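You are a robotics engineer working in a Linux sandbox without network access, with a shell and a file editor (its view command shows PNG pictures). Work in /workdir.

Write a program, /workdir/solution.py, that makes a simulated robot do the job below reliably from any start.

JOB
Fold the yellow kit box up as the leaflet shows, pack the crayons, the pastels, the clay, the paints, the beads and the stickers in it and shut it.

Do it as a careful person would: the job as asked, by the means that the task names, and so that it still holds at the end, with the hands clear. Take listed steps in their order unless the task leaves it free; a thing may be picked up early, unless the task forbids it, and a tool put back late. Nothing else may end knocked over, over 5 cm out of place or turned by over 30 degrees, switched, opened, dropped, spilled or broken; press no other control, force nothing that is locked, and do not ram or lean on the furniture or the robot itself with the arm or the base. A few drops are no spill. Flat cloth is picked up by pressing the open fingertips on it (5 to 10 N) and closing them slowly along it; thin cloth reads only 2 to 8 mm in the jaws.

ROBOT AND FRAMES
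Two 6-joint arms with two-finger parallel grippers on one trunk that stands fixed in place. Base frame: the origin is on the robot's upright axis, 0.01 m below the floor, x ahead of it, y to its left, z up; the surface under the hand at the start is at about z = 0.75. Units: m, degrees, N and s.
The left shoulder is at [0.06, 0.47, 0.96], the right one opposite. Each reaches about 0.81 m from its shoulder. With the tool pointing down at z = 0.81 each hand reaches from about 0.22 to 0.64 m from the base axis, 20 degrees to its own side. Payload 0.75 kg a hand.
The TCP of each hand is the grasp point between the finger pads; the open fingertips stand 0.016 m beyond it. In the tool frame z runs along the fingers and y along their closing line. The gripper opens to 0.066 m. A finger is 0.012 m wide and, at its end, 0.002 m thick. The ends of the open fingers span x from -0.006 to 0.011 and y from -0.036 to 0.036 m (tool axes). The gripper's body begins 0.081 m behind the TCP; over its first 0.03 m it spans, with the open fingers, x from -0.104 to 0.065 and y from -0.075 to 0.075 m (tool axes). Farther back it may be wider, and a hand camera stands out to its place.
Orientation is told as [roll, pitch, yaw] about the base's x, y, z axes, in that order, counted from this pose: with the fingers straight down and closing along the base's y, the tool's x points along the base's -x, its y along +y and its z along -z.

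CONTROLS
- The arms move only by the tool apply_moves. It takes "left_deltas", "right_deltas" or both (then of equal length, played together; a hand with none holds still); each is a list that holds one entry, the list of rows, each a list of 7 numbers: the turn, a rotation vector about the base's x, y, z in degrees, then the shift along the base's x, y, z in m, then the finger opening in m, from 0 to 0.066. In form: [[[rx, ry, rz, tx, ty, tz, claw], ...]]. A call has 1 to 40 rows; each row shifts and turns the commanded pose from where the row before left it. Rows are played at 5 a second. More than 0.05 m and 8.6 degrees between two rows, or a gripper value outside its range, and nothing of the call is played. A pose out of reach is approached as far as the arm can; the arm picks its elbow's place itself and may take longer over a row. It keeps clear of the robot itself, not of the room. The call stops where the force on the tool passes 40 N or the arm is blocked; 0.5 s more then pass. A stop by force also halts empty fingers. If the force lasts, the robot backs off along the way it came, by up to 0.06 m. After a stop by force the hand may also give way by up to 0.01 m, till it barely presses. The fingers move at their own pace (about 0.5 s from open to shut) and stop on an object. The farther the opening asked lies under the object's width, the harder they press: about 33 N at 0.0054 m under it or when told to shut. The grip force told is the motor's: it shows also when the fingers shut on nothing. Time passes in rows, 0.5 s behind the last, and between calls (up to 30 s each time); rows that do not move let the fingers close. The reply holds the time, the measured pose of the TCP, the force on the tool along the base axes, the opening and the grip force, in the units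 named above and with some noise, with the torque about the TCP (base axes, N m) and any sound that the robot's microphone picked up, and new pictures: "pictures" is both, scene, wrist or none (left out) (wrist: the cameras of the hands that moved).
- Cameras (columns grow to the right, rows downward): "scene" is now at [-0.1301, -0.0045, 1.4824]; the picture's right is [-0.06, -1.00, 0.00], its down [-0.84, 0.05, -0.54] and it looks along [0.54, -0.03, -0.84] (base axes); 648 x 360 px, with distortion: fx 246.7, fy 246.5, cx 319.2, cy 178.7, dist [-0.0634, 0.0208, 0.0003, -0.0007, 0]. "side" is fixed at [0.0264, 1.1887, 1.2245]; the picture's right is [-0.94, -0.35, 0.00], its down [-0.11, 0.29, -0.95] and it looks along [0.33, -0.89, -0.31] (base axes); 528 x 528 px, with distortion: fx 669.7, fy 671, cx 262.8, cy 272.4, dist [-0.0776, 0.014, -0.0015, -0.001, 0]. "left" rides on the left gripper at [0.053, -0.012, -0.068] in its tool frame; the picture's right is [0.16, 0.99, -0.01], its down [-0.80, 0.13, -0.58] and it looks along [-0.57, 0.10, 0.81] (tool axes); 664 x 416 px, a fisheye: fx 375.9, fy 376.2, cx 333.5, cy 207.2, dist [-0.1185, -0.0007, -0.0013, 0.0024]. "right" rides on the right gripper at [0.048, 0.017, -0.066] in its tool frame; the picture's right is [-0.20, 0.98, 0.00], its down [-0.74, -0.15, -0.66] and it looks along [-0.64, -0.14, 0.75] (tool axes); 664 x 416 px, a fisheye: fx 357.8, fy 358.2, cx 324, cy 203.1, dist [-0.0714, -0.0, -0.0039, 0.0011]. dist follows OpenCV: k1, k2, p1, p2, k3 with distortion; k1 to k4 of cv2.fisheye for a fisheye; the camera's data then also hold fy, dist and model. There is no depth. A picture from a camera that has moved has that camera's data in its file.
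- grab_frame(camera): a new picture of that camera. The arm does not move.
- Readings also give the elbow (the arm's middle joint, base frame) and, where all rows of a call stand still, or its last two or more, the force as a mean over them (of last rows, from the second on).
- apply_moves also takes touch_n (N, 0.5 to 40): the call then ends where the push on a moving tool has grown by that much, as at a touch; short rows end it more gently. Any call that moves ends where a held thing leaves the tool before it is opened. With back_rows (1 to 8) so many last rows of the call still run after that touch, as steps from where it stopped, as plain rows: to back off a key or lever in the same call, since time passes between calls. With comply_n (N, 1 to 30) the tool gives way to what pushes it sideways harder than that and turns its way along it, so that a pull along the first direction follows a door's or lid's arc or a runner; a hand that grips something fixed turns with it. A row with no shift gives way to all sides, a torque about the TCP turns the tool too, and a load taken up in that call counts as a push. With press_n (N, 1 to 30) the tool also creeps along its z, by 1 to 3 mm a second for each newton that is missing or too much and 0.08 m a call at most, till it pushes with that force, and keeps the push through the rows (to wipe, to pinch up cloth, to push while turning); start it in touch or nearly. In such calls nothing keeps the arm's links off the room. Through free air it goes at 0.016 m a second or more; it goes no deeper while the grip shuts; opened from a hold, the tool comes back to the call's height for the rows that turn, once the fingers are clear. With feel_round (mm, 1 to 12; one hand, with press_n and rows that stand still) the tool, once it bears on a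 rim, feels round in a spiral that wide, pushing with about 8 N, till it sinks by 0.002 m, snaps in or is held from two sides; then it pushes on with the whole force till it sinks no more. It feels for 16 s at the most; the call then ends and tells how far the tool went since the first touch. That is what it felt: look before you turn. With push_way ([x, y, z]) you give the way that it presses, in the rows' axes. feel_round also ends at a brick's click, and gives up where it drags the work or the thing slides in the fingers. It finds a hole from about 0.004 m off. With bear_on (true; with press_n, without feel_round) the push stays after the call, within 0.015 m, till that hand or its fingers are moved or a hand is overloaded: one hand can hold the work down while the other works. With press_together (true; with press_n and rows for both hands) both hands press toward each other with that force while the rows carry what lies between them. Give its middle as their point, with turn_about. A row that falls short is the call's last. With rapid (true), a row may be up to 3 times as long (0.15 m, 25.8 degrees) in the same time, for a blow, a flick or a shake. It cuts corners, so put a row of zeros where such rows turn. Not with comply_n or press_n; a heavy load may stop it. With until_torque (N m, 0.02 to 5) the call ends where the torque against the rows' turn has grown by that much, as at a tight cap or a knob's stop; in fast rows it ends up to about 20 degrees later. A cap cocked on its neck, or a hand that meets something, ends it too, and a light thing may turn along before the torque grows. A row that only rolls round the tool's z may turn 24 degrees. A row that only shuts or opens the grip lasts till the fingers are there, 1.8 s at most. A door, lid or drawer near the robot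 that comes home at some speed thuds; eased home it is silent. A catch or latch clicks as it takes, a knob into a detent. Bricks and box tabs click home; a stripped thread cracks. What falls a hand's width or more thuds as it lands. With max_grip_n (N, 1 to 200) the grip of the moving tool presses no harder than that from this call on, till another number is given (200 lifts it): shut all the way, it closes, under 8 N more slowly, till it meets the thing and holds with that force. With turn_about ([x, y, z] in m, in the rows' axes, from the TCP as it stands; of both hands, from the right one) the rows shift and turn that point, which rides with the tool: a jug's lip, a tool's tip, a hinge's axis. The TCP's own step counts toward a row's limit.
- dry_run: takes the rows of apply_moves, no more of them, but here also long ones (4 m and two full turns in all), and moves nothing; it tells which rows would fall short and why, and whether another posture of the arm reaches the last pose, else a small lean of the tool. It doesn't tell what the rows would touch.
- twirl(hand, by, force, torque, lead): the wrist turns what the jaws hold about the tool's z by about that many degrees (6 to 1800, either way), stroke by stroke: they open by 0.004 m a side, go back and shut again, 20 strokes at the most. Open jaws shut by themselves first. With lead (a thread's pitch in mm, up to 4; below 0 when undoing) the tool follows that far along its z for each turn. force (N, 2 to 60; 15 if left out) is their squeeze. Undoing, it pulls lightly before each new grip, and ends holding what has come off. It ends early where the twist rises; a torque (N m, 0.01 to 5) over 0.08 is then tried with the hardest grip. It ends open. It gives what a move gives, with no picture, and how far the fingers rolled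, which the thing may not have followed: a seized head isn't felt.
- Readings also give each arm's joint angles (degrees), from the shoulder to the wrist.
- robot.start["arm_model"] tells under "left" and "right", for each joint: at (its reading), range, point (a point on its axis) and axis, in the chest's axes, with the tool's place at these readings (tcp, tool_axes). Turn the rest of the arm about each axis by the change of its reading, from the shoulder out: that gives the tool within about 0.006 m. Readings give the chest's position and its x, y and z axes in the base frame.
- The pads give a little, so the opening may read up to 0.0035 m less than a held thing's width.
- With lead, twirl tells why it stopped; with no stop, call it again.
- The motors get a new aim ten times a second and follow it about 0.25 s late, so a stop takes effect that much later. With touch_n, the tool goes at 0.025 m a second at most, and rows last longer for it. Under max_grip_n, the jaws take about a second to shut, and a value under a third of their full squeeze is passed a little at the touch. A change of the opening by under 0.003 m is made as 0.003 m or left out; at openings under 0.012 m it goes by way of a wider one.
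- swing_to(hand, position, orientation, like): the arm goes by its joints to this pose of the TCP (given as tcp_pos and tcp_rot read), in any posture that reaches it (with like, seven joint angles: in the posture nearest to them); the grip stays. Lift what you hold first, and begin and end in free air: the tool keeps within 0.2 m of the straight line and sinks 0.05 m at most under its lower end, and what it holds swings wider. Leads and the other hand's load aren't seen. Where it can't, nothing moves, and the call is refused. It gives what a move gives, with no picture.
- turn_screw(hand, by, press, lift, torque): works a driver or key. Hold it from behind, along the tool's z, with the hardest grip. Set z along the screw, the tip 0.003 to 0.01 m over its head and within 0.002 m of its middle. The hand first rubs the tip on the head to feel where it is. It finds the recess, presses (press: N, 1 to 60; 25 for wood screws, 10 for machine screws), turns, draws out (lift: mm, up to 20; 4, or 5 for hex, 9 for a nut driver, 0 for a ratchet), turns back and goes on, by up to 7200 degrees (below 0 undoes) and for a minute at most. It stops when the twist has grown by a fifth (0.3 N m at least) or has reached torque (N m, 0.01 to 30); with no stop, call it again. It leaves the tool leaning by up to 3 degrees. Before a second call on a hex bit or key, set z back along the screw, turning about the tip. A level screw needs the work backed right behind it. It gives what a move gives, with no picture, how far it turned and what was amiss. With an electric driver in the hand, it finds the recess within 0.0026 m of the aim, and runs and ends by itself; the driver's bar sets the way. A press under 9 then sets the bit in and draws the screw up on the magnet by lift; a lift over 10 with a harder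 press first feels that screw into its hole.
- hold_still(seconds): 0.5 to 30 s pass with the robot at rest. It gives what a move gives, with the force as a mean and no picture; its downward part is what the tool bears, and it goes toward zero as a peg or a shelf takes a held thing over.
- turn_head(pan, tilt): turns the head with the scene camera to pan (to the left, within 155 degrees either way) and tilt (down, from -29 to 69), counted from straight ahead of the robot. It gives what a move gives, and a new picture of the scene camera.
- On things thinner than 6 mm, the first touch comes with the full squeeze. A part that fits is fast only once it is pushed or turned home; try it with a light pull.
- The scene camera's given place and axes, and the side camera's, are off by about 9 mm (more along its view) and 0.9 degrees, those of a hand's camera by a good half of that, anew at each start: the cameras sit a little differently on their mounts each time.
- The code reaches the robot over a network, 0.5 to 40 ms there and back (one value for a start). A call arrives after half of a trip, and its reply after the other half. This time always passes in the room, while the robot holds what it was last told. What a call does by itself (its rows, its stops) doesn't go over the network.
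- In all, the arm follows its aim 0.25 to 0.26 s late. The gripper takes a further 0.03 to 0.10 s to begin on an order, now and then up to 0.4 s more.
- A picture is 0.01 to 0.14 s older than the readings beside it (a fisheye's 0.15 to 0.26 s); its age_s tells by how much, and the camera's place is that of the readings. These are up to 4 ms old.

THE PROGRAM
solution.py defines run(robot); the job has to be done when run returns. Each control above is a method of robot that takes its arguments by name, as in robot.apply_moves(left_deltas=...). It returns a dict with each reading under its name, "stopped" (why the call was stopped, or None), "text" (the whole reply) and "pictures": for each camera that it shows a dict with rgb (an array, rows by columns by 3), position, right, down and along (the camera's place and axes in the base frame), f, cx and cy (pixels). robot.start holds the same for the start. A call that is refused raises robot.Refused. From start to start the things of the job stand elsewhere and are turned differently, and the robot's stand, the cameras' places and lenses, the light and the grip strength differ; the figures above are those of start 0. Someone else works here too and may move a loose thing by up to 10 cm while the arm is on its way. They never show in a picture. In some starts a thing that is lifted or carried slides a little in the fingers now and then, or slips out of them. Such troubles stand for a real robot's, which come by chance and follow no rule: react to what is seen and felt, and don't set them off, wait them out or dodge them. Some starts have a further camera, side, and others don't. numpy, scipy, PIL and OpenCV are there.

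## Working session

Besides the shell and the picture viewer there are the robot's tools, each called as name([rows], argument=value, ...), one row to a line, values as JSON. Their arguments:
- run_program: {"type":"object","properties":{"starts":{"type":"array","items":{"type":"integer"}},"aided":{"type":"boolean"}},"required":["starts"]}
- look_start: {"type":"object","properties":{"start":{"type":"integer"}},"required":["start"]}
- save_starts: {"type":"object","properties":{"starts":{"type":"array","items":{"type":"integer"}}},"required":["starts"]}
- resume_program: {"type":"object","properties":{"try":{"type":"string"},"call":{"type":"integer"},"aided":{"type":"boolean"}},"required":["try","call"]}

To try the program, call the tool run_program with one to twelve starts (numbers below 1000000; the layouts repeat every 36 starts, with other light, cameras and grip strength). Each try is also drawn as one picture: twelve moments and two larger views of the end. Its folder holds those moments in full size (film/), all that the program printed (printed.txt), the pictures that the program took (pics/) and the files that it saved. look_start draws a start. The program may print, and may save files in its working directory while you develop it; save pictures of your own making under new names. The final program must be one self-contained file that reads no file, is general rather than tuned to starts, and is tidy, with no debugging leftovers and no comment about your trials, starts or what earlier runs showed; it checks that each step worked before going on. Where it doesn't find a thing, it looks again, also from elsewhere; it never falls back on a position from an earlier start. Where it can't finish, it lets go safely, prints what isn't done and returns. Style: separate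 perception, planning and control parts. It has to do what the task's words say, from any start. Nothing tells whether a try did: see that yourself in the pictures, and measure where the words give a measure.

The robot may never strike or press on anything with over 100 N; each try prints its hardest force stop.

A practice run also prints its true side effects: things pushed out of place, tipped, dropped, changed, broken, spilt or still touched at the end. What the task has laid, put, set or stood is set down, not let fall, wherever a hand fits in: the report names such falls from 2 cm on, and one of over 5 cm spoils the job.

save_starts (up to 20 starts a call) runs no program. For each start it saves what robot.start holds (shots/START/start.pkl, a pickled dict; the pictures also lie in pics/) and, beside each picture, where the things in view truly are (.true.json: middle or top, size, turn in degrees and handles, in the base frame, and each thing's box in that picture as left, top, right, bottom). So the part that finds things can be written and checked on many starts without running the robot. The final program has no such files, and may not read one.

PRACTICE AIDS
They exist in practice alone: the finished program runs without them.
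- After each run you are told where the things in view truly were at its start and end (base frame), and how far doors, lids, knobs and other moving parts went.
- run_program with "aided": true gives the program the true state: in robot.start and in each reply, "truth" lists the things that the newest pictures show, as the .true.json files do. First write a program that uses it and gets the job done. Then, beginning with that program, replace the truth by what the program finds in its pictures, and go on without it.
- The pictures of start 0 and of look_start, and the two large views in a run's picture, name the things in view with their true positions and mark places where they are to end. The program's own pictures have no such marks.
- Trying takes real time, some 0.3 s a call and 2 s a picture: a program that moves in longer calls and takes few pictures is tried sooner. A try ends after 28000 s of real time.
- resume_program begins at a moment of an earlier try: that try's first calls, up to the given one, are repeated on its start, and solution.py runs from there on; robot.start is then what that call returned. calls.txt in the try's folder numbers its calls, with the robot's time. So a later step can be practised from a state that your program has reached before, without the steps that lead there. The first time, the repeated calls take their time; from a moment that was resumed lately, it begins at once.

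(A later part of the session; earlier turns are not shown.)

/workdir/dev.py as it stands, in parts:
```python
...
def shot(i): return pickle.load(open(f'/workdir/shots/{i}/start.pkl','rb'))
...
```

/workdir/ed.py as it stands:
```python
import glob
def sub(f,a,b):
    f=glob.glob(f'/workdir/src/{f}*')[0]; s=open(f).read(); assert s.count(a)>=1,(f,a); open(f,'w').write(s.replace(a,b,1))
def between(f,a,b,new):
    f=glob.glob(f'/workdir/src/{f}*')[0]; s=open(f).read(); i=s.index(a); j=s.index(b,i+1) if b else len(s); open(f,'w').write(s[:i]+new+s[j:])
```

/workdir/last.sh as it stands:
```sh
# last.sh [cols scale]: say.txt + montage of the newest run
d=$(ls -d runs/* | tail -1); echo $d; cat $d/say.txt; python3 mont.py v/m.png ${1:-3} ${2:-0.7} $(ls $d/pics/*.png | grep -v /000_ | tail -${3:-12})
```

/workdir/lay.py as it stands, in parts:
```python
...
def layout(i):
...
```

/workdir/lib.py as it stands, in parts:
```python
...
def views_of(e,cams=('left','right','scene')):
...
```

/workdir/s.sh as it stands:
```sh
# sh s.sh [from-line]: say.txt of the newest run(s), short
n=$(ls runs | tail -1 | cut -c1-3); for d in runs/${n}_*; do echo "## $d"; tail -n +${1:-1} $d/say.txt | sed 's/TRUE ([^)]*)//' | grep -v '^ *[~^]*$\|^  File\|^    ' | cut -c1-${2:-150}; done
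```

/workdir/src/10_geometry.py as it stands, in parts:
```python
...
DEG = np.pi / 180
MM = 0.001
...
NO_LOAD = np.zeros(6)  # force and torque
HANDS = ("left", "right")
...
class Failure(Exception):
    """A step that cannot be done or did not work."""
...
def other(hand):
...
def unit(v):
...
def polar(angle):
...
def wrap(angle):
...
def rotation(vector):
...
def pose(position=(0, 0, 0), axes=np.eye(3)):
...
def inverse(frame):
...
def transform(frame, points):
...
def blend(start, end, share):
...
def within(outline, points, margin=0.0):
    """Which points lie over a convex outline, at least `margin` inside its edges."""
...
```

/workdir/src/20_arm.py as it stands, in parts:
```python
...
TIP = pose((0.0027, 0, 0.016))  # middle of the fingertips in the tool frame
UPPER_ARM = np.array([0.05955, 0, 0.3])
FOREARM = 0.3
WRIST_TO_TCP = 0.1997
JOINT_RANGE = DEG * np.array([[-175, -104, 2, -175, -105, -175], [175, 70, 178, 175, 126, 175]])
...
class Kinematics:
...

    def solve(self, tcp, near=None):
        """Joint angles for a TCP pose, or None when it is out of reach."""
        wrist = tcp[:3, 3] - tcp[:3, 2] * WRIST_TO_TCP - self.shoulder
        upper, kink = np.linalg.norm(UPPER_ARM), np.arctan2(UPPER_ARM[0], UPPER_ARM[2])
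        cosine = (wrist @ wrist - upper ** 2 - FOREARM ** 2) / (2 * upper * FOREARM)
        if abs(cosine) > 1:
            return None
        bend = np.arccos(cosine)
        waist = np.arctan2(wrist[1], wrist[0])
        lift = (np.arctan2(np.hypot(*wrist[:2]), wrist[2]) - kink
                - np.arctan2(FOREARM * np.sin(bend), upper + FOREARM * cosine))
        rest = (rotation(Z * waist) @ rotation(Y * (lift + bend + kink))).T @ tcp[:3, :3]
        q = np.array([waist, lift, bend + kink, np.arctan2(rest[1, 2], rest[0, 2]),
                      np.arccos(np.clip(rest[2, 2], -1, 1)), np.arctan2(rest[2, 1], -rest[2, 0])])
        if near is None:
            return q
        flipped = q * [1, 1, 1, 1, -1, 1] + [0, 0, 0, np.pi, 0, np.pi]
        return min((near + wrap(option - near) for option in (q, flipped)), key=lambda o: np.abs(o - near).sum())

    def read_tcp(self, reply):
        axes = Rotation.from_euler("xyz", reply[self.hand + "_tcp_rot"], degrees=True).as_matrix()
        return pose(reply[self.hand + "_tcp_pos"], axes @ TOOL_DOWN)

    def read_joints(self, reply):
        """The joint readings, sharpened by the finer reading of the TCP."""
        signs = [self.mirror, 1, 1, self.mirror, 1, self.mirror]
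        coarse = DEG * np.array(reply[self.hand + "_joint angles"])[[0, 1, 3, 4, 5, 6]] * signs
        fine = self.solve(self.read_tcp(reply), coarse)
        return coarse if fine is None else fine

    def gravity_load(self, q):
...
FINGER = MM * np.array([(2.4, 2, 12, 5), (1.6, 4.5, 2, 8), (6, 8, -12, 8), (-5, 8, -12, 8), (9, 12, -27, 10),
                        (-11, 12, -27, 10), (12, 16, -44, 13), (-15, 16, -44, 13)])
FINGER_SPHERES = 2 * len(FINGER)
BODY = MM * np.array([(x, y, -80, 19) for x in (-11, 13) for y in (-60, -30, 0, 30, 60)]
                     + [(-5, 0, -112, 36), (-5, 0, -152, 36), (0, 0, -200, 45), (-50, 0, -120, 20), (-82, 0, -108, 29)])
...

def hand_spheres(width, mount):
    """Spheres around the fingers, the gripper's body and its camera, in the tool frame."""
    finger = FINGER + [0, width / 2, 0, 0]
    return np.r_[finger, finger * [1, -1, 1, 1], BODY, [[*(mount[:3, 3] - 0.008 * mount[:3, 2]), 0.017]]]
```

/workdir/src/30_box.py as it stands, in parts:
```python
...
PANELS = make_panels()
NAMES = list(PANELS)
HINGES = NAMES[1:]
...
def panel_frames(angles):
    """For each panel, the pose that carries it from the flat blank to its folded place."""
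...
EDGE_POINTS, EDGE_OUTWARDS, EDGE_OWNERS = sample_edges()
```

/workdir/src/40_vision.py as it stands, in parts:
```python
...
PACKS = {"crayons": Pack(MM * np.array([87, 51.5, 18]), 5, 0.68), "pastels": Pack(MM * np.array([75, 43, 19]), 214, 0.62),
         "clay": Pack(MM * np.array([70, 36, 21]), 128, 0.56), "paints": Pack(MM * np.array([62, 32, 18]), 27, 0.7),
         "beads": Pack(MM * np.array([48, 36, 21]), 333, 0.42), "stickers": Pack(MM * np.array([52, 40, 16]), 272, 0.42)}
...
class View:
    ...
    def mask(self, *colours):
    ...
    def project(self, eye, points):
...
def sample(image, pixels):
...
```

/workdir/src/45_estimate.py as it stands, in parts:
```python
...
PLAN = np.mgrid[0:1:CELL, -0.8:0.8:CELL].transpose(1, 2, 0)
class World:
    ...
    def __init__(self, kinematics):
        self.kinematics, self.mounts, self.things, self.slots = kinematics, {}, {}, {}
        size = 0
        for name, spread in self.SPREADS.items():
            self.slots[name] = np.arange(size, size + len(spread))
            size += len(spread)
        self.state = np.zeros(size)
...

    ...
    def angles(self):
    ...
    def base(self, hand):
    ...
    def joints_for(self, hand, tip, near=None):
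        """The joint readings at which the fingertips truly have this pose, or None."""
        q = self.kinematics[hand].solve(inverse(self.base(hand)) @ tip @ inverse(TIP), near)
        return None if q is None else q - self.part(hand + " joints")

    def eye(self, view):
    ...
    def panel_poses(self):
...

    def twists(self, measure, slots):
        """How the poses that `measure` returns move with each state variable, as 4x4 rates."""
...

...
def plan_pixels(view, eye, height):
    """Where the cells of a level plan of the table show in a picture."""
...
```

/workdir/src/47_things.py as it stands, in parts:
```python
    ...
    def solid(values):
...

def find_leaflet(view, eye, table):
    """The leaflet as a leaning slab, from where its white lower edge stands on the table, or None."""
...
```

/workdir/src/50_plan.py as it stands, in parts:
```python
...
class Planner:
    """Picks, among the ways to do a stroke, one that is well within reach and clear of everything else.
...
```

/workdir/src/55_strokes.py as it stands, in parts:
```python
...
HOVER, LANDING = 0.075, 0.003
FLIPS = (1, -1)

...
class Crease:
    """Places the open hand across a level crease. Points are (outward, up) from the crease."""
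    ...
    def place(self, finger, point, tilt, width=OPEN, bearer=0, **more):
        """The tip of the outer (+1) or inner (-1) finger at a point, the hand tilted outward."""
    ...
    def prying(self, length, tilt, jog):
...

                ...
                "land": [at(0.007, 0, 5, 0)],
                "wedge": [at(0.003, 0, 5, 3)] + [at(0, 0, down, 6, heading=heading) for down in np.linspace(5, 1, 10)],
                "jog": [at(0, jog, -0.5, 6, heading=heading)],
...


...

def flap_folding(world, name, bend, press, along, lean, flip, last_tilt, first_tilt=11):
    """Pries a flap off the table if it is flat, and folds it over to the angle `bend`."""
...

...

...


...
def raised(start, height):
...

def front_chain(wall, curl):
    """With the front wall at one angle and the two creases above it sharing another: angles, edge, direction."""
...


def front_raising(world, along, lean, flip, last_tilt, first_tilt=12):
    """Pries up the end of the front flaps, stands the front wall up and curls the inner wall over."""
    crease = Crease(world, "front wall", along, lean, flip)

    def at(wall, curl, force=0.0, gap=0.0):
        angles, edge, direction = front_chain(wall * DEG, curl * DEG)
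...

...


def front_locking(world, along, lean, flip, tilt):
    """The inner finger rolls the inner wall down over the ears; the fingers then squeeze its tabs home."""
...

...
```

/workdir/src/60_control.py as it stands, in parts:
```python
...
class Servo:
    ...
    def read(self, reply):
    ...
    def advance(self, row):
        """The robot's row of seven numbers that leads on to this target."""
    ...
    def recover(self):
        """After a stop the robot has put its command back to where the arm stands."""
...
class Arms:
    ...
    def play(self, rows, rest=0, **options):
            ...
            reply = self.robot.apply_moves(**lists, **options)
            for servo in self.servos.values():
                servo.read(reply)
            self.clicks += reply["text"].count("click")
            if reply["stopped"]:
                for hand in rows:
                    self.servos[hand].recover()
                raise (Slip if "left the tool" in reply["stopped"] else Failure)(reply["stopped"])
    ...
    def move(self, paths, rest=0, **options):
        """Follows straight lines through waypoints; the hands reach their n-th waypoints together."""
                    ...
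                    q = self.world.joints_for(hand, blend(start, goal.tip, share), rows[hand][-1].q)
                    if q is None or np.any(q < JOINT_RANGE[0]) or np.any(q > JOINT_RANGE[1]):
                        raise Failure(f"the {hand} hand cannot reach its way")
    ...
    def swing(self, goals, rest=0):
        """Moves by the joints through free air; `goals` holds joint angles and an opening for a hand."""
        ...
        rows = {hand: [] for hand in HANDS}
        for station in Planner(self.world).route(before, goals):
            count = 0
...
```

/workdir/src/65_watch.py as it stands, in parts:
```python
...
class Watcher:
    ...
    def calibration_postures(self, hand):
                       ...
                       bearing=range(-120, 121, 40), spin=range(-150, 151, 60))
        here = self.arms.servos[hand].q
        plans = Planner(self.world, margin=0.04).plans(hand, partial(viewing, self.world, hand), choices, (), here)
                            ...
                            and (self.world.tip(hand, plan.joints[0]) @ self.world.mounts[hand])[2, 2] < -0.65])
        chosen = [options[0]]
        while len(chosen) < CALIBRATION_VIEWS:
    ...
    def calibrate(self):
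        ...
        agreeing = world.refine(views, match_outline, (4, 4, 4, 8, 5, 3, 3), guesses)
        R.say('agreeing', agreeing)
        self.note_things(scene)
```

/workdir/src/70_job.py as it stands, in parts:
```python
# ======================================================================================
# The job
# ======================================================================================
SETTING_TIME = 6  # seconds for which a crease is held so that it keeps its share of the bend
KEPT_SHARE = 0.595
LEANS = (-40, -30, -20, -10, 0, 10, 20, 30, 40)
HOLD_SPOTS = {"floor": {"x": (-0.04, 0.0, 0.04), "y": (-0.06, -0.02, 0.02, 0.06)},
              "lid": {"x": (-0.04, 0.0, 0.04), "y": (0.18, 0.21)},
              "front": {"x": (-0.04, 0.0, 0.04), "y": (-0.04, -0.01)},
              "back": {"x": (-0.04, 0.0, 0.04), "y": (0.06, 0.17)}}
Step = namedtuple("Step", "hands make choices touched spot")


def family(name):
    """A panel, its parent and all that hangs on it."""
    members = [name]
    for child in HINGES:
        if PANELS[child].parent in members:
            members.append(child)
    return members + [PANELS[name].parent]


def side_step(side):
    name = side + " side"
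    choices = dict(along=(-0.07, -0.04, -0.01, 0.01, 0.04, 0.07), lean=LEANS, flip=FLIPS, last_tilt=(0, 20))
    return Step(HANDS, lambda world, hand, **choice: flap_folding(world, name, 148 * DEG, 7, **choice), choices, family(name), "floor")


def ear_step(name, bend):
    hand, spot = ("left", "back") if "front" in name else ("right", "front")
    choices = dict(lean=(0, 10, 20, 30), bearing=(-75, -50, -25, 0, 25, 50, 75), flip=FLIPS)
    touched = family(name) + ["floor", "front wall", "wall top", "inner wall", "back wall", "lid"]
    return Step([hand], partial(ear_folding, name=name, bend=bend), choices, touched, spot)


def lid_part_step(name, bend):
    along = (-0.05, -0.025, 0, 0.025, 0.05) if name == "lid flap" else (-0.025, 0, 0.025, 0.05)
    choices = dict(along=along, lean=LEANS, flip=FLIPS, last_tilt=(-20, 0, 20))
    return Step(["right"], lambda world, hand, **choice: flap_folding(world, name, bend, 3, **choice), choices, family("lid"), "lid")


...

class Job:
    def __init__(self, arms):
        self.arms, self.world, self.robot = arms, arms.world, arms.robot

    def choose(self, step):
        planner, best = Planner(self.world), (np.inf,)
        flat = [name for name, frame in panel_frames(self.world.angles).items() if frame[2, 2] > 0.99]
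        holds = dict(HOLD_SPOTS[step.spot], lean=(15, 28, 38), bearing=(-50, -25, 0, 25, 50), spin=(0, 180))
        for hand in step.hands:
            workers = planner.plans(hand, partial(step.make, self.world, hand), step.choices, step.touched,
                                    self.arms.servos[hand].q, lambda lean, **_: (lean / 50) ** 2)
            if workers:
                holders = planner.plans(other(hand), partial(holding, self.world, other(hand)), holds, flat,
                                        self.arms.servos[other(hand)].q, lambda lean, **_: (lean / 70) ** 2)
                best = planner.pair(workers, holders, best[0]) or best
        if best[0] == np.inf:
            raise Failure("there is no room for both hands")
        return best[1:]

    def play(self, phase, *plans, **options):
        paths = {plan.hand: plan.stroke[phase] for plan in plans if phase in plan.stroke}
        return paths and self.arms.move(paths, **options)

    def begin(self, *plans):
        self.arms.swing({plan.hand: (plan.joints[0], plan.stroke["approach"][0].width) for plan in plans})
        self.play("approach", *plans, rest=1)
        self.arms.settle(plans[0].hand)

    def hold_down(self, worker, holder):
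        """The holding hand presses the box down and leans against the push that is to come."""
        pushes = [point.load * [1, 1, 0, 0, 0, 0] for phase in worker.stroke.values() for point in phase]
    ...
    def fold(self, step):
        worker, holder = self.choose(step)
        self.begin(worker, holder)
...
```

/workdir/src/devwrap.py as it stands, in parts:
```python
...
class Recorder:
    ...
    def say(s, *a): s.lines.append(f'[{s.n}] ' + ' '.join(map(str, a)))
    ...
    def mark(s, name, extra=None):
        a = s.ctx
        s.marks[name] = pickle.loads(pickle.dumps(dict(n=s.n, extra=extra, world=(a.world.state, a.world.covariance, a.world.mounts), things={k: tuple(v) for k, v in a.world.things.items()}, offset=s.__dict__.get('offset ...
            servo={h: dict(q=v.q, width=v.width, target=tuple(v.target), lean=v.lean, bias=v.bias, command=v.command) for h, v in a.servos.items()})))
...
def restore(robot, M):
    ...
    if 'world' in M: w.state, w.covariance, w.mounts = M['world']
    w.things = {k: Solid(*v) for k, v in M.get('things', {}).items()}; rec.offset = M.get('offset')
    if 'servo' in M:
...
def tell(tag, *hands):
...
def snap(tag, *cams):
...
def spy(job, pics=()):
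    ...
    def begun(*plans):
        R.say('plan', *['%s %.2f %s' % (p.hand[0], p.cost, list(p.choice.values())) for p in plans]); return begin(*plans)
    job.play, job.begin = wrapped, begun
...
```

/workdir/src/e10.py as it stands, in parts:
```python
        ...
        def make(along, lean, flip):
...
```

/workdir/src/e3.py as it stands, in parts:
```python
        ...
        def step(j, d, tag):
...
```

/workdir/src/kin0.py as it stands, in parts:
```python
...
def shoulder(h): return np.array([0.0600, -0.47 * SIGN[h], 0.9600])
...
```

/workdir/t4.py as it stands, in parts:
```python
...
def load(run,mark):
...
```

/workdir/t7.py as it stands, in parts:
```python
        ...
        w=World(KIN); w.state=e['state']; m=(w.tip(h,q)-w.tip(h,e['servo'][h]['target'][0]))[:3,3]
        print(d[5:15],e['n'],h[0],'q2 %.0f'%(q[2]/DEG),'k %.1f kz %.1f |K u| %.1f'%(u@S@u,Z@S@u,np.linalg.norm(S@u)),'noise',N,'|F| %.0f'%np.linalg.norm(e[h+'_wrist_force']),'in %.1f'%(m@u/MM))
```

View /workdir/v/m.png

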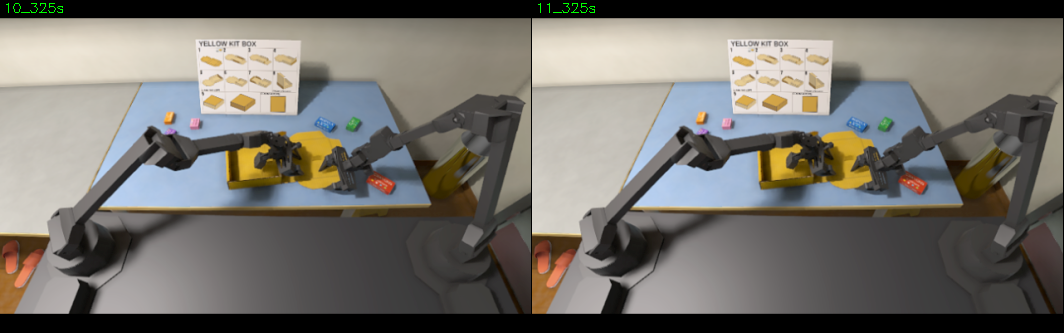

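```bash
cd /workdir && cat > src/e13.py <<'E'
def experiment(a, w):
    j = spy(Job(a))
    W, H = j.choose(lid_part_step('right lid wing', 162 * DEG)); j.begin(W, H); j.hold_down(W, H); snap('', 'right', 'left')
    for p in W.stroke['wedge']:
        try: a.move({'right': [p]})
        except Failure: break
        tell('w', 'right')
    snap('end', 'right', 'left')
E
python3 build.py e13.py 038_start9 b2 && python3 mock.py 9
```

```text
resume 038_start9 call 162
ok time 19 calls 19 pics 4
```

resume_program(try="038_start9", call=162, aided=true)

```text
start 9: the program ran to its end; ended at 326 s after 12 calls; force stops 1, the hardest at 45 N; side effects: kit box lid is still touched; picture: runs/039_start9/film.png
truly, at the start (base frame, m): yellow kit box middle [0.421, 0.06, 0.745], turned -173.0 degrees; crayons middle [0.346, -0.393, 0.752], turned -129.0 degrees; yellow kit box inside top [0.421, 0.058, 0.746], turned -173.0 degrees; pastels middle [0.629, -0.228, 0.753], turned -126.0 degrees; clay middle [0.633, -0.349, 0.754], turned -35.0 degrees; paints middle [0.657, 0.436, 0.753], turned -178.0 degrees; beads middle [0.622, 0.316, 0.754], turned -177.0 degrees; stickers middle [0.562, 0.41, 0.751], turned 159.0 degrees; yellow kit box right front ear middle [0.286, 0.161, 0.745], turned to -0.0 degrees (shut 90.0, open 0.0); yellow kit box front wall middle [0.407, 0.176, 0.745], turned to -0.0 degrees (shut 90.0, open 0.0); yellow kit box wall top middle [0.403, 0.204, 0.745], turned to -0.0 degrees (shut 90.0, open 0.0); yellow kit box right side middle [0.3, 0.045, 0.745], turned to 0.0 degrees (shut 90.0, open 0.0); yellow kit box inner wall middle [0.4, 0.232, 0.745], turned to 0.0 degrees (shut 90.0, open 0.0); yellow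 kit box left front ear middle [0.527, 0.191, 0.745], turned to -0.0 degrees (shut 90.0, open 0.0); yellow kit box right back ear middle [0.315, -0.071, 0.745], turned to 0.0 degrees (shut 90.0, open 0.0); yellow kit box left side middle [0.542, 0.075, 0.745], turned to 0.0 degrees (shut 90.0, open 0.0)
truly, at the end (base frame, m): yellow kit box middle [0.422, 0.064, 0.745], turned -171.0 degrees; crayons middle [0.346, -0.393, 0.752], turned -129.0 degrees; yellow kit box inside top [0.422, 0.063, 0.746], turned -171.0 degrees; pastels middle [0.629, -0.228, 0.753], turned -126.0 degrees; clay middle [0.633, -0.349, 0.754], turned -35.0 degrees; paints middle [0.657, 0.436, 0.753], turned -178.0 degrees; beads middle [0.622, 0.316, 0.754], turned -177.0 degrees; stickers middle [0.562, 0.41, 0.751], turned 159.0 degrees; yellow kit box right lid wing middle [0.346, -0.181, 0.745], turned to 0.1 degrees (shut 90.0, open 0.0); yellow kit box back wall middle [0.439, -0.051, 0.745], turned to -0.0 degrees (shut 90.0, open 0.0); yellow kit box lid middle [0.456, -0.161, 0.745], turned to 0.0 degrees (shut 90.0, open 0.0); yellow kit box right back ear middle [0.367, -0.034, 0.771], turned to 89.5 degrees (shut 90.0, open 0.0); yellow kit box lid flap middle [0.472, -0.267, 0.745], turned to 0.0 degrees (shut 90.0, open 0.0); yellow kit box left back ear middle [0.542, -0.034, 0.77], turned to -15.3 degrees (shut 90.0, open 0.0); yellow kit box left lid wing middle [0.567, -0.148, 0.745], turned to 0.1 degrees (shut 90.0, open 0.0); yellow kit box right side middle [0.326, 0.05, 0.77], turned to 88.7 degrees (shut 90.0, open 0.0)
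truly, parts that move: yellow kit box right front ear turns from 90 (shut) to 0 (open) degrees: -0 at the start, -0 to 89.6 on the way, 89.6 at the end; yellow kit box front wall turns from 90 (shut) to 0 (open) degrees: -0 at the start, -0 to 89.5 on the way, 89.5 at the end; yellow kit box wall top turns from 90 (shut) to 0 (open) degrees: -0 at the start, -0 to 79.2 on the way, 79.2 at the end; yellow kit box right side turns from 90 (shut) to 0 (open) degrees: 0 at the start, 0 to 88.7 on the way, 88.7 at the end; yellow kit box inner wall turns from 90 (shut) to 0 (open) degrees: 0 at the start, 0 to 99.8 on the way, 99.8 at the end; yellow kit box left front ear turns from 90 (shut) to 0 (open) degrees: -0 at the start, -0 to 89.6 on the way, 89.6 at the end; yellow kit box right back ear turns from 90 (shut) to 0 (open) degrees: 0 at the start, -6.9 to 152.6 on the way, 89.5 at the end; yellow kit box left side turns from 90 (shut) to 0 (open) degrees: 0 at the start, 0 to 88.7 on the way, 88.7 at the end
```

```bash
cd /workdir && sh s.sh; sh last.sh 2 0.9 4 >/dev/null; python3 t6.py 039_start9 167 180 right | head -8
```

```text
## runs/039_start9
[162] plan r 0.44 [0, 30, -1, 20] l 1.67 [0.04, 0.18, 38, -25, 180]
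[170]   lbe=-15.3 rbe=89.5 rs=88.7
[171] w r at [111.7 229.8   9.7] miss [ 4.6  1.8 -0.6] push [-4.9 -1.3 -3.7] F [20  7 21] w 66
[172]    ! ['stops so far: 1, the hardest at 45 N', 'stopped in row 1 (right hand): the force on the tool passed its limit at 45 N (the readings are f
[174] end  lbe=-15.3 rbe=89.5 rs=88.7
167 q [ 32.1  26.6 126.6  80.1  24.4  34.3] F [-3.7, -5.3, 18.9] pred [-8.3 -3.8  9.2] [ 0.1  4.8  0.9 -1.  -0.4 -0. ] lean [ 0.3  1.   1.   0.7 -1.  -1. ]
168 q [ 32.1  26.6 126.6  80.4  24.5  34. ] F [-4.6, -6.2, 20.3] pred [-11.7  -4.8   6. ] [ 0.1  4.8  0.6 -1.4 -0.5  0. ] lean [ 0.3  1.   1.   0.7 -1.  -1. ]
171 q [ 32.2  26.7 126.1  77.9  24.4  37.4] F [-18.1, -10.6, 21.3] pred [-17.6  -9.1  22.5] [-0.9  5.4 -3.6  0.2 -0.7 -0.3] lean [-1.  1. -1. -1. -1.  1.]
172 q [ 32.2  26.8 125.9  77.6  24.7  37.2] F [-1.5, -3.8, 5.3] pred [-32.3 -15.   17.8] [-1.7  5.1 -6.8 -0.4 -1.3 -0.1] lean [-1.   0.8 -1.  -1.  -0.8  1. ]
    [-37.1 -16.4  16.6] [-1.8  5.4 -7.4 -0.8 -1.  -0.2]
```

View /workdir/v/m.png

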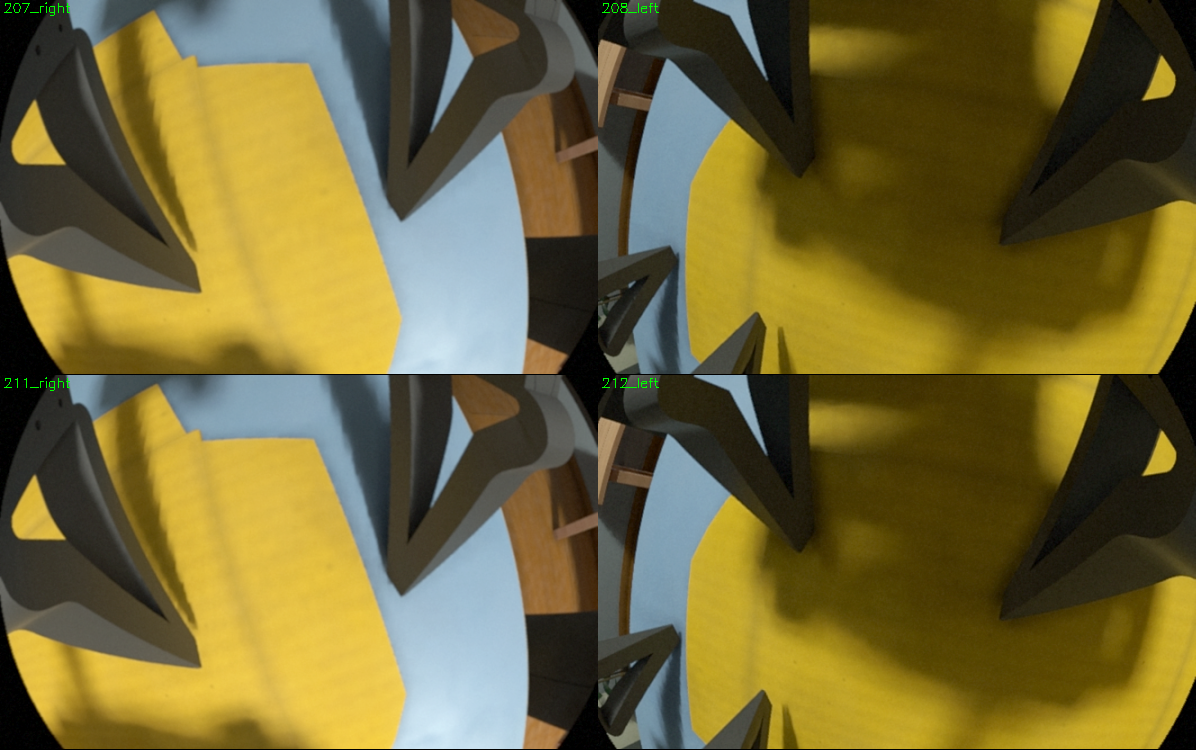

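```bash
cd /workdir && python3 - <<'E'
from lib import *
for d in sorted(glob.glob('runs/0[23]*/log.pkl')):
  L=pickle.load(open(d,'rb'))['log']; p=None
  for e in L:
    if e.get('stopped') and p: print(d[5:16],e['n'],[k[0] for k in e['kw'] if 'deltas' in k],*['%s %.0f>%.0f'%(h[0],np.linalg.norm(p[h+'_wrist_force']),np.linalg.norm(e[h+'_wrist_force'])) for h in HANDS],e['stopped'][11:].replace('(the readings are from after the stop)','')[:170])
    if 'time_s' in e: p=e
E
```

```text
023_start1/ 32 ['l'] l 21>7 r 33>9 row 3 (left hand): the arm was blocked (hand on something outside); the commanded pose is now the measured one
024_start11 40 ['r'] l 4>2 r 20>3 row 2 (right hand): the force on the tool passed its limit at 52 N ; the commanded pose is now the measured one
024_start20 35 ['r'] l 6>2 r 3>7 row 4 (right hand): the force on the tool passed its limit at 55 N ; the commanded pose is now the measured one
024_start4/ 46 ['r'] l 11>8 r 4>6 row 4 (right hand): the force on the tool passed its limit at 44 N ; the commanded pose is now the measured one
025_start3/ 82 ['r'] l 26>8 r 13>4 row 4 (right hand): the force on the tool passed its limit at 40 N ; the commanded pose is now the measured one
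026_start1/ 130 ['l'] l 40>6 r 24>4 row 1 (left hand): the force on the tool passed its limit at 40 N ; the commanded pose is now the measured one
027_start6/ 150 ['r', 'l'] l 23>3 r 18>4 row 4 (right hand): the force on the tool passed its limit at 40 N ; the commanded pose is now the measured one
030_start9/ 43 ['l', 'r'] l 13>13 r 26>7 row 11 (right hand): the force on the tool passed its limit at 40 N ; the commanded pose is now the measured one
031_start2/ 117 ['l'] l 9>5 r 27>8 row 19 (left hand): the force on the tool passed its limit at 60 N ; the commanded pose is now the measured one
031_start9/ 121 ['l'] l 10>7 r 26>6 row 19 (left hand): the force on the tool passed its limit at 52 N ; the commanded pose is now the measured one
034_start9/ 151 ['l'] l 9>5 r 23>6 row 1 (left hand): the held thing left the tool; the commanded pose is now the measured one
038_start9/ 168 ['r'] l 30>8 r 18>2 row 4 (right hand): the force on the tool passed its limit at 40 N ; the commanded pose is now the measured one
039_start9/ 172 ['r'] l 30>8 r 30>7 row 1 (right hand): the force on the tool passed its limit at 45 N ; the commanded pose is now the measured one
```

```bash
cd /workdir && cp -r src src_bak_039
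python3 - <<'E'
from ed import *
between('20','    def solve(self','    def read_tcp','''    def solve(self, tcp, near=None):
        """Joint angles for one or many TCP poses; out of reach, the arm points straight at the pose."""
        x, y, z = (tcp[..., :3, 3] - tcp[..., :3, 2] * WRIST_TO_TCP - self.shoulder).T
        upper = np.linalg.norm(UPPER_ARM)
        cosine = np.clip((x * x + y * y + z * z - upper ** 2 - FOREARM ** 2) / (2 * upper * FOREARM), -1, 1)
        bend, waist = np.arccos(cosine), np.arctan2(y, x)
        lift = np.arctan2(np.hypot(x, y), z) - KINK - np.arctan2(FOREARM * np.sin(bend), upper + FOREARM * cosine)
        level = (tcp[..., 0, :3] + 1j * tcp[..., 1, :3]).T * np.exp(-1j * waist)
        upright = (tcp[..., 2, :3].T + 1j * level.real) * np.exp(-1j * (lift + bend + KINK))
        q = np.array([waist, lift, bend + KINK, np.arctan2(level[2].imag, upright[2].imag),
                      np.arccos(np.clip(upright[2].real, -1, 1)), np.arctan2(upright[1].real, -upright[0].real)]).T
        if near is None:
            return q
        flipped = q * [1, 1, 1, 1, -1, 1] + [0, 0, 0, np.pi, 0, np.pi]
        return min((near + wrap(option - near) for option in (q, flipped)), key=lambda o: np.abs(o - near).sum())

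    def elbows(self, joints):
        return self.shoulder + Rotation.from_euler("ZY", joints[:, :2]).apply(UPPER_ARM)

''')
sub('20','''        fine = self.solve(self.read_tcp(reply), coarse)
        return coarse if fine is None else fine
''','''        return self.solve(self.read_tcp(reply), coarse)
''')
sub('20','FOREARM = 0.3\n','KINK = np.arctan2(UPPER_ARM[0], UPPER_ARM[2])\nFOREARM = 0.3\n')
between('20','def hand_spheres',None,'''def hand_spheres(widths, mount):
    """For each opening, spheres around the fingers, the gripper's body and its camera, in the tool frame."""
    shut = np.r_[FINGER, FINGER * [1, -1, 1, 1], BODY, [[*(mount[:3, 3] - 0.008 * mount[:3, 2]), 0.017]]]
    spheres = np.tile(shut, (len(widths), 1, 1))
    spheres[:, :FINGER_SPHERES, 1] += np.outer(widths, np.repeat([0.5, -0.5], len(FINGER)))
    return spheres


''')
sub('45','''        """The joint readings at which the fingertips truly have this pose, or None."""
        q = self.kinematics[hand].solve(inverse(self.base(hand)) @ tip @ inverse(TIP), near)
        return None if q is None else q - self.part(hand + " joints")
''','''        """The joint readings at which the fingertips truly have this pose."""
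        return self.kinematics[hand].solve(inverse(self.base(hand)) @ tip @ inverse(TIP), near) - self.part(hand + " joints")
''')
sub('45','''        size = 0
''','''        self.table_outline = np.array([[0, -1, 0], [1, -1, 0], [1, 1, 0], [0, 1, 0]])
        size = 0
''')
sub('45','    def twists(','''    def edge_points(self):
        frames = self.panel_poses()[EDGE_OWNERS]
        return np.einsum("nij,nj->ni", frames[:, :3, :3], EDGE_POINTS) + frames[:, :3, 3]

    def move_box(self, motion):
        box = motion @ self.box
        self.state[self.slots["box"][2:5]] = np.arctan2(box[1, 0], box[0, 0]), box[0, 3], box[1, 3]

    def twists(''')
sub('47','def find_leaflet','''def find_table(view, eye, table):
    """The outline of as much of the table's top as the picture shows."""
    plan = sample(view.mask("table", "card"), plan_pixels(view, eye, table)) > 0.5
    _, parts, stats, _ = cv2.connectedComponentsWithStats(cv2.morphologyEx(plan.astype(np.uint8), cv2.MORPH_OPEN, np.ones((7, 7))))
    hull = cv2.convexHull(PLAN[parts == 1 + np.argmax(stats[1:, cv2.CC_STAT_AREA])].astype(np.float32))[:, 0]
    return np.c_[hull, np.full(len(hull), table)]


def find_leaflet''')
open('/workdir/src/50_plan.py','w').write('''# ======================================================================================
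# Planning: reach and clearance
#
# A stroke is a dict of phases, each a list of waypoints. It begins and ends in free air.
# ======================================================================================
FAST, MEDIUM, SLOW = 0.035, 0.012, 0.005  # metres a row
Waypoint = namedtuple("Waypoint", "tip width pace load angles heading", defaults=(MEDIUM, NO_LOAD, None, None))
Plan = namedtuple("Plan", "cost hand stroke spheres make")
PARKED = {"left": DEG * np.array([-15, 5, 80, 0, 85, 0]), "right": DEG * np.array([15, 5, 80, 0, 85, 0])}
LEAST_CLEARANCE, GOOD_CLEARANCE = 1 * MM, 18 * MM
UNMOVED = np.eye(4)


def shortfall(value, good, worst):
    """0 where a value is good, rising to 1 where it is at its worst."""
    return np.maximum((good - value) / (good - worst), 0) ** 2


def posture_cost(q):
    margins = np.minimum(q - JOINT_RANGE[0], JOINT_RANGE[1] - q) / DEG
    elbow, wrist = q[..., 2] / DEG, q[..., 4] / DEG
    cost = shortfall(margins, 25, 4).sum(-1) + 2 * shortfall(elbow, 60, 24) + shortfall(elbow, 112, 140) + shortfall(wrist, 25, 5)
    return np.where((margins.min(-1) < 4) | (elbow < 24) | (wrist < 5), np.inf, cost)


def sphere_gap(first, second):
    return np.min(cdist(first[:, :3], second[:, :3]) - first[:, 3:] - second[:, 3])


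def solid_gaps(spheres, frames, halves):
    """Gaps [moment, solid, sphere]; the solids are given by their inverse poses and half sizes."""
    local = spheres[:, None, :, :3] @ frames[..., :3, :3].swapaxes(-1, -2) + frames[..., None, :3, 3]
    return np.linalg.norm(np.maximum(np.abs(local) - halves[:, None], 0), axis=-1) - spheres[:, None, :, 3]


class Room:
    """Tells how far the arms are from everything else."""

    def __init__(self, world):
        self.world, self.known_frames = world, {}
        solids = world.solids({})
        self.names, self.halves = list(solids), np.array([solid.size / 2 for solid in solids.values()])

    def frames(self, angles):
        key = tuple((name, round(angle, 2)) for name, angle in angles.items())
        if key not in self.known_frames:
            self.known_frames[key] = np.linalg.inv([solid.pose for solid in self.world.solids(angles).values()])
        return self.known_frames[key]

    def spheres(self, hand, tips, joints, widths):
        """For each moment, spheres around the fingers, the hand and the forearm: x, y, z, radius."""
        tcps, spheres = tips @ inverse(TIP), hand_spheres(widths, self.world.mounts[hand])
        spheres[..., :3] = spheres[..., :3] @ tcps[:, :3, :3].swapaxes(1, 2) + tcps[:, None, :3, 3]
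        forearm = np.full((len(tips), 6, 4), 0.038)
        forearm[..., :3] = np.linspace(tcps[:, :3, 3] - WRIST_TO_TCP * tcps[:, :3, 2],
                                       self.world.kinematics[hand].elbows(joints), 7, axis=1)[:, 1:]
        return np.concatenate([spheres, forearm], 1)

    def clearances(self, spheres, touched=(), angles=({},), motion=UNMOVED):
        """For each moment, the least distance to the table and the things on it; the fingers may touch those named."""
        frames = np.array([self.frames(each or {}) for each in angles])
        frames[:, :len(PANELS)] = frames[:, :len(PANELS)] @ inverse(motion)
        gaps = solid_gaps(spheres, frames, self.halves)
        gaps[:, [name in touched for name in self.names], :FINGER_SPHERES] = np.inf
        heights = spheres[..., 2] - spheres[..., 3] - self.world.table
        return np.minimum(gaps.min((1, 2)), heights[:, FINGER_SPHERES if touched else 0:].min(1))

    def lifted(self, hand, q, height):
        """Joints at which the hand has risen and drawn back a little toward its shoulder."""
        tip = self.world.tip(hand, q)
        back = unit((self.world.kinematics[hand].shoulder - tip[:3, 3]) * [1, 1, 0])
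        higher = self.world.joints_for(hand, pose(height * (Z + 0.3 * back)) @ tip, q)
        return q if posture_cost(higher) == np.inf else higher

    def route(self, starts, goals):
        """Stations (joints and opening for both hands) of a clear way through free air."""
        goals = {**starts, **goals}
        ways = {}
        for hand in HANDS:
            (first, opening), (last, width) = starts[hand], goals[hand]
            ways[hand] = [[first, first, last, last], [first, last, last, last], [first, first, first, last]]
            for height in (0.04, 0.1):
                up, over = self.lifted(hand, first, height), self.lifted(hand, last, height)
                ways[hand] += [[first, up, over, last]]
            ways[hand] += [[first, up, PARKED[hand], last], [first, PARKED[hand], over, last]]
            ways[hand] = [self.trace(hand, list(zip(way, (opening, opening, width, width)))) for way in ways[hand]]
        options = []
        for left, right in itertools.product(*ways.values()):
            gaps = np.array([sphere_gap(a, b) for a, b in zip(left.spheres, right.spheres)])
            options.append((left.cost + right.cost + 30 * max(min(gaps[0], gaps[-1], 0.03) - gaps.min(), 0), left, right))
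        _, left, right = min(options, key=lambda option: option[0])
        return [dict(zip(HANDS, stations)) for stations in zip(left.stroke[1:], right.stroke[1:])]

    def trace(self, hand, stations):
        states = np.array([np.r_[q, width] for q, width in stations])
        length = np.abs(np.diff(states, axis=0)).max(1).sum()
        states = np.concatenate(np.linspace(states[:-1], states[1:], 12, axis=1))
        spheres = self.spheres(hand, np.array([self.world.tip(hand, q) for q in states[:, :6]]), states[:, :6], states[:, 6])
        gaps = self.clearances(spheres)
        return Plan(0.05 * length + 50 * max(min(gaps[0], gaps[-1], 0.025) - gaps.min(), 0), hand, stations, spheres, None)


def key_waypoints(stroke):
    """The waypoints of a stroke without those that hardly differ from the one before."""
    kept = []
    for phase in stroke.values():
        for point in phase:
            least = 0.004 if point is phase[-1] else 0.02
            if not kept or np.linalg.norm((point.tip - kept[-1].tip) * [0.06, 0.06, 0.06, 1]) > least:
                kept.append(point)
    return kept


class Options:
    """The ways in which one hand might do a stroke: one for each combination of the choices."""

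    def __init__(self, world, hand, make, choices, touched=(), margin=0.0):
        self.world, self.hand, self.touched, self.margin, self.room = world, hand, touched, margin, Room(world)
        makers = [partial(make, world, hand, **dict(zip(choices, values))) for values in itertools.product(*choices.values())]
        drafts = [Plan((maker.keywords.get("lean", 0) / 55) ** 2, hand, maker(), None, maker) for maker in makers]
        self.drafts = [draft for draft in drafts if draft.stroke]
        self.waypoints = [key_waypoints(draft.stroke) for draft in self.drafts]
        self.tips = np.array([point.tip for points in self.waypoints for point in points]).reshape(-1, 4, 4)
        self.firsts = np.cumsum([0] + [len(points) for points in self.waypoints])[:-1]

    def reach(self, motion):
        """The joints at all waypoints and the cost of each way's postures, were the box moved by `motion`."""
        joints = self.world.joints_for(self.hand, motion @ self.tips)
        jumps = np.abs(joints - np.roll(joints, 1, 0)).max(1) > 100 * DEG
        jumps[self.firsts] = False
        costs = np.maximum.reduceat(np.where(jumps, np.inf, posture_cost(joints)), self.firsts)
        return joints, costs + [draft.cost for draft in self.drafts]

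    def plans(self, motion=UNMOVED):
        """The ways that are within reach and clear of everything else, the best first."""
        joints, costs = self.reach(motion)
        found = []
        for draft, points, first, cost in zip(self.drafts, self.waypoints, self.firsts, costs):
            if cost == np.inf or not all(within(self.world.table_outline, (motion @ point.tip)[:3, 3], 0.045)
                                         for point in draft.stroke.get("land", ())):
                continue
            part = slice(first, first + len(points))
            spheres = self.room.spheres(self.hand, motion @ self.tips[part], joints[part], [point.width for point in points])
            clearance = self.room.clearances(spheres, self.touched, [point.angles for point in points], motion).min() - self.margin
            if clearance > LEAST_CLEARANCE:
                cost += 3 * shortfall(clearance, GOOD_CLEARANCE, 0) + 0.02 * np.abs(joints[first] - PARKED[self.hand]).sum()
                found.append(draft._replace(cost=cost, spheres=spheres.reshape(-1, 4)))
        return sorted(found, key=lambda plan: plan.cost)


def strain(world, worker, holder):
    """How nearly the working hand turns or tips the box under the holding one."""
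    hold = holder.stroke["hold"][0]
    levers, forces = np.array([(point.tip[:3, 3] - hold.tip[:3, 3], point.load[:3]) for phase in worker.stroke.values()
                               for point in phase]).transpose(1, 0, 2)
    forces[:, 2] = np.maximum(forces[:, 2], 0)
    torques = np.cross(levers, forces)
    bearing = transform(inverse(world.box), hold.tip[:3, 3] + np.cross(Z, torques) / (forces[:, 2:] + hold.load[2]))
    return (np.abs(torques[:, 2]).max() / 0.8) ** 2 + shortfall(np.abs(bearing[:, 0]).max(), 0.05, 0.11)


Team = namedtuple("Team", "cost worker holder")
NO_TEAM = Team(np.inf, None, None)


def best_team(world, pairings, motion=UNMOVED):
    """The best plans for a working and a holding hand that keep clear of each other, from pairs of Options."""
    best = NO_TEAM
    for working, holding in pairings:
        workers = working.plans(motion)
        holders = holding.plans(motion) if workers else []
        for worker in workers:
            for holder in holders:
                if worker.cost + holder.cost >= best.cost - 0.3:
                    break
                if sphere_gap(worker.spheres[::7], holder.spheres) > 8 * MM:
                    gap = sphere_gap(worker.spheres, holder.spheres)
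                    cost = worker.cost + holder.cost + 3 * shortfall(gap, 35 * MM, 8 * MM)
                    if gap > 8 * MM and cost < best.cost:
                        best = min(best, Team(cost + strain(world, worker, holder), worker, holder), key=lambda team: team.cost)
    return best


''')
open('/workdir/src/57_steps.py','w').write('''# ======================================================================================
# Planning: the steps, and where the box has to stand for them
# ======================================================================================
LEANS = (-40, -30, -20, -10, 0, 10, 20, 30, 40)
HOLD_SPOTS = {"floor": (-0.06, -0.02, 0.02, 0.06), "lid": (0.17, 0.2, 0.26), "front": (-0.04, -0.01), "back": (0.06, 0.17)}
Step = namedtuple("Step", "hands make choices touched spot")
EASY = 3.0  # a cost at which moving the box is not worth while


def family(name):
    """A panel, its parent and all that hangs on it."""
    members = [name]
    for child in HINGES:
        if PANELS[child].parent in members:
            members.append(child)
    return members + [PANELS[name].parent]


def side_step(name):
    choices = dict(along=(-0.07, -0.04, -0.01, 0.01, 0.04, 0.07), lean=LEANS, flip=FLIPS, last_tilt=(0, 20))
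    return Step(HANDS, partial(flap_folding, name=name, bend=148 * DEG, press=7), choices, family(name), "floor")


def ear_step(name, bend):
    hand, spot = ("left", "back") if "front" in name else ("right", "front")
    choices = dict(lean=(0, 10, 20, 30), bearing=(-75, -50, -25, 0, 25, 50, 75), flip=FLIPS)
    touched = family(name) + ["floor", "front wall", "wall top", "inner wall", "back wall", "lid"]
    return Step([hand], partial(ear_folding, name=name, bend=bend), choices, touched, spot)


def lid_part_step(name, bend):
    along = (-0.05, -0.025, 0, 0.025, 0.05) if name == "lid flap" else (-0.025, 0, 0.025, 0.05)
    choices = dict(along=along, lean=LEANS, flip=FLIPS, last_tilt=(-20, 0, 20))
    return Step(["right"], partial(flap_folding, name=name, bend=bend, press=3), choices, family("lid"), "lid")


def front_step():
    choices = dict(along=(-0.025, 0, 0.025), lean=LEANS, flip=FLIPS, last_tilt=(0, 20))
    return Step(["left"], front_raising, choices, family("front wall"), "floor")


def lock_step():
    choices = dict(lean=LEANS, flip=FLIPS, tilt=(-10, 0, 10))
    return Step(["left"], front_locking, choices, family("front wall") + ["left front ear", "right front ear"], "floor")


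def pairings(world, step):
    flat = [name for name, frame in panel_frames(world.angles).items() if frame[2, 2] > 0.99]
    holds = dict(x=(-0.04, 0.0, 0.04), y=HOLD_SPOTS[step.spot], lean=(15, 28, 38), bearing=(-50, -25, 0, 25, 50), spin=(0, 180))
    return [(Options(world, hand, step.make, step.choices, step.touched), Options(world, other(hand), holding, holds, flat))
            for hand in step.hands]


def placements(world):
    """Motions that slide the box to another place on the table without touching the leaflet or the robot, and their costs."""
    room, box = Room(world), world.box
    names, frames, halves = (each[len(PANELS):] for each in (room.names, room.frames({}), room.halves))
    packs = np.array([name in PACKS for name in names])
    rim = transform(inverse(box), world.edge_points()[::4])
    for dx, dy, turn in itertools.product(np.linspace(-0.125, 0.125, 11), np.linspace(-0.16, 0.16, 9), np.linspace(-40, 40, 9)):
        goal = pose(box[:3, 3] + (dx, dy, 0), rotation(Z * turn * DEG) @ box[:3, :3])
        if goal[0, 0] < -0.7 and within(world.table_outline, transform(goal, PANELS["floor"].outline), -0.01).all():
            sweep = np.array([transform(blend(box, goal, share), rim) for share in np.linspace(0, 1, 7)])
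            gaps = solid_gaps(np.pad(sweep, ((0, 0), (0, 0), (0, 1))), frames, halves).min(2)
            if np.all(gaps[:, ~packs] > np.minimum(gaps[0, ~packs] - MM, 0.012)):
                travel = np.linalg.norm(sweep[-1] - sweep[0], axis=1).max()
                yield travel * (4 + 25 * np.mean(gaps[1:, packs] < 0.005, 0).sum()), goal @ inverse(box)


def plan_drag(world, motion):
    standing = [name for name in ("left side", "right side") if world.angles[name] > 65 * DEG]
    choices = dict(name=standing, along=(-0.05, 0, 0.05), lean=(-35, -18, 0, 18, 35), flip=FLIPS)
    plans = [plan for hand in HANDS for plan in Options(world, hand, partial(dragging, motion=motion), choices, NAMES + list(PACKS)).plans()]
    return min(plans, key=lambda plan: plan.cost, default=None)


def better_placement(world, rough_cost, full_cost, least):
    """The drag to a place of the box at which a step costs less than `least`, the drag included, or None."""
    best, tried = None, 0
    for bound, cost, motion in sorted(((cost + rough_cost(motion), cost, motion) for cost, motion in placements(world)),
                                      key=lambda entry: entry[0]):
        tried += 1
        if bound + 0.02 * tried >= least:
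            break
        cost += full_cost(motion)
        drag = cost < least and plan_drag(world, motion)
        if drag and cost + 0.3 * drag.cost < least:
            best, least = drag, cost + 0.3 * drag.cost
    return best


def reach_cost(pairs, motion):
    return min(sum(options.reach(motion)[1].min(initial=np.inf) for options in pair) for pair in pairs)


''')
sub('55','def flap_folding(world, name,','def flap_folding(world, hand, name,')
sub('55','def front_raising(world, along','def front_raising(world, hand, along')
sub('55','def front_locking(world, along, lean','def front_locking(world, hand, lean')
sub('55','''    crease = Crease(world, "front wall", along, lean, flip)

    def at(wall, curl, width''','''    crease = Crease(world, "front wall", 0, lean, flip)

    def at(wall, curl, width''')
sub('55','''[at(0.003, 0, 5, 3)] + [at(0, 0, down, 6, heading=heading) for down in np.linspace(5, 1, 10)],''',
'''[at(0.007, 0, 5, 3)] + [at(gap * MM, 0, down, 6, heading=heading) for gap, down in WEDGING],''')
sub('55','FLIPS = (1, -1)','WEDGING = (7, 5), (7, 4.5), (7, 4), (6, 3.5), (6, 3), (5, 2.5), (4, 2), (3, 1.5), (2, 1), (1, 1), (0, 1)  # mm to go, N down\nFLIPS = (1, -1)')
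sub('55','def front_chain','''def dragging(world, hand, motion, name, along, lean, flip):
    """Takes a standing side wall between the fingers and slides the box by `motion`."""
    angle = world.angles[name]
    around = Crease(world, name, along, lean, flip).place(0, 0.03 * polar(angle), 90 - angle / DEG, 0.045)
    shares = (blend(world.box, motion @ world.box, share) @ inverse(world.box) for share in np.linspace(0, 1, 6))
    way = [around._replace(tip=pose(MM * Z) @ share @ around.tip, width=0) for share in shares]
    return {"approach": [raised(around, 0.05), around], "grip": way[:1], "drag": way[1:],
            "release": [way[-1]._replace(width=0.03)], "leave": [raised(way[-1]._replace(width=0.03), 0.05)]}


def front_chain''')
sub('60','''                for hand in rows:
                    self.servos[hand].recover()''','''                for servo in self.servos.values():
                    servo.recover()''')
sub('60','if q is None or np.any','if q[2] < KINK + DEG or np.any')
sub('60','Planner(self.world).route','Room(self.world).route')
between('65','        here = self.arms','        chosen = ','''        tips = np.array([plan.stroke["approach"][0].tip for plan in Options(self.world, hand, viewing, choices, margin=0.04).plans()
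                         if plan.cost < 1.8])
        options = self.world.joints_for(hand, tips[(tips @ self.world.mounts[hand])[:, 2, 2] < -0.65])
''')
sub('65','''        R.say('agreeing', agreeing)
''','''        R.say('agreeing', agreeing)
        world.table_outline = find_table(scene, world.eye(scene), world.table)
''')
between('70','LEANS =','    def play','''

class Job:
    def __init__(self, arms):
        self.arms, self.world, self.robot = arms, arms.world, arms.robot

    def make_room(self, step):
        """Plans a step; slides the box first if the hands cannot do it well where it stands."""
        for drags_left in (3, 2, 1, 0):
            pairs = pairings(self.world, step)
            team = best_team(self.world, pairs)
            drag = team.cost > EASY and drags_left and better_placement(
                self.world, partial(reach_cost, pairs), lambda motion: best_team(self.world, pairs, motion).cost, team.cost - 0.5)
            if not drag:
                break
            self.drag(drag)
        if team is NO_TEAM:
            raise Failure("there is no room for both hands")
        return team[1:]

    def drag(self, plan):
        self.begin(plan)
        with suppress(Slip):
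            self.play("grip", plan, max_grip_n=25, rest=4)
            self.play("drag", plan, rest=1)
        self.world.move_box(plan.make.keywords["motion"])
        self.play("release", plan, max_grip_n=200)
        self.play("leave", plan)

''')
sub('70','''        self.arms.swing({plan.hand: (plan.joints[0], plan.stroke["approach"][0].width) for plan in plans})
''','''        firsts = {plan.hand: plan.stroke["approach"][0] for plan in plans}
        self.arms.swing({hand: (self.world.joints_for(hand, first.tip), first.width) for hand, first in firsts.items()})
''')
s=open('/workdir/src/70_job.py').read().replace('self.choose(','self.make_room(').replace('side_step(side)','side_step(side + " side")'); open('/workdir/src/70_job.py','w').write(s)
sub('devwrap',"list(p.choice.values())","[v for k, v in p.make.keywords.items() if k not in ('motion', 'bend', 'press')]")
sub('devwrap',"offset=s.__dict__.get('offset'),","offset=s.__dict__.get('offset'), outline=a.world.table_outline,")
sub('devwrap',"rec.offset = M.get('offset')","rec.offset = M.get('offset'); w.table_outline = M.get('outline', w.table_outline)")
E
cat > t8.py <<'E'
from lay import *
ims=[]
for i in range(36):
    w=layout(i); v=views_of(shot(i),('scene',))[0]; o=find_table(v,v.given_pose,w.table); im=np.ascontiguousarray(v.rgb[...,::-1]).astype(np.uint8)
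    cv2.polylines(im,[v.project(v.given_pose,o).astype(np.int32)],True,(0,0,255),2); ims.append(cv2.resize(im[40:300,70:570],None,fx=.55,fy=.55,interpolation=cv2.INTER_AREA)); pickle.dump(o,open(f'v/tab{i}.pkl','wb'))
cv2.imwrite('v/m.png',np.vstack([np.hstack(ims[k:k+6]) for k in range(0,36,6)]))
E
python3 t8.py
```

```text
(no output)
```

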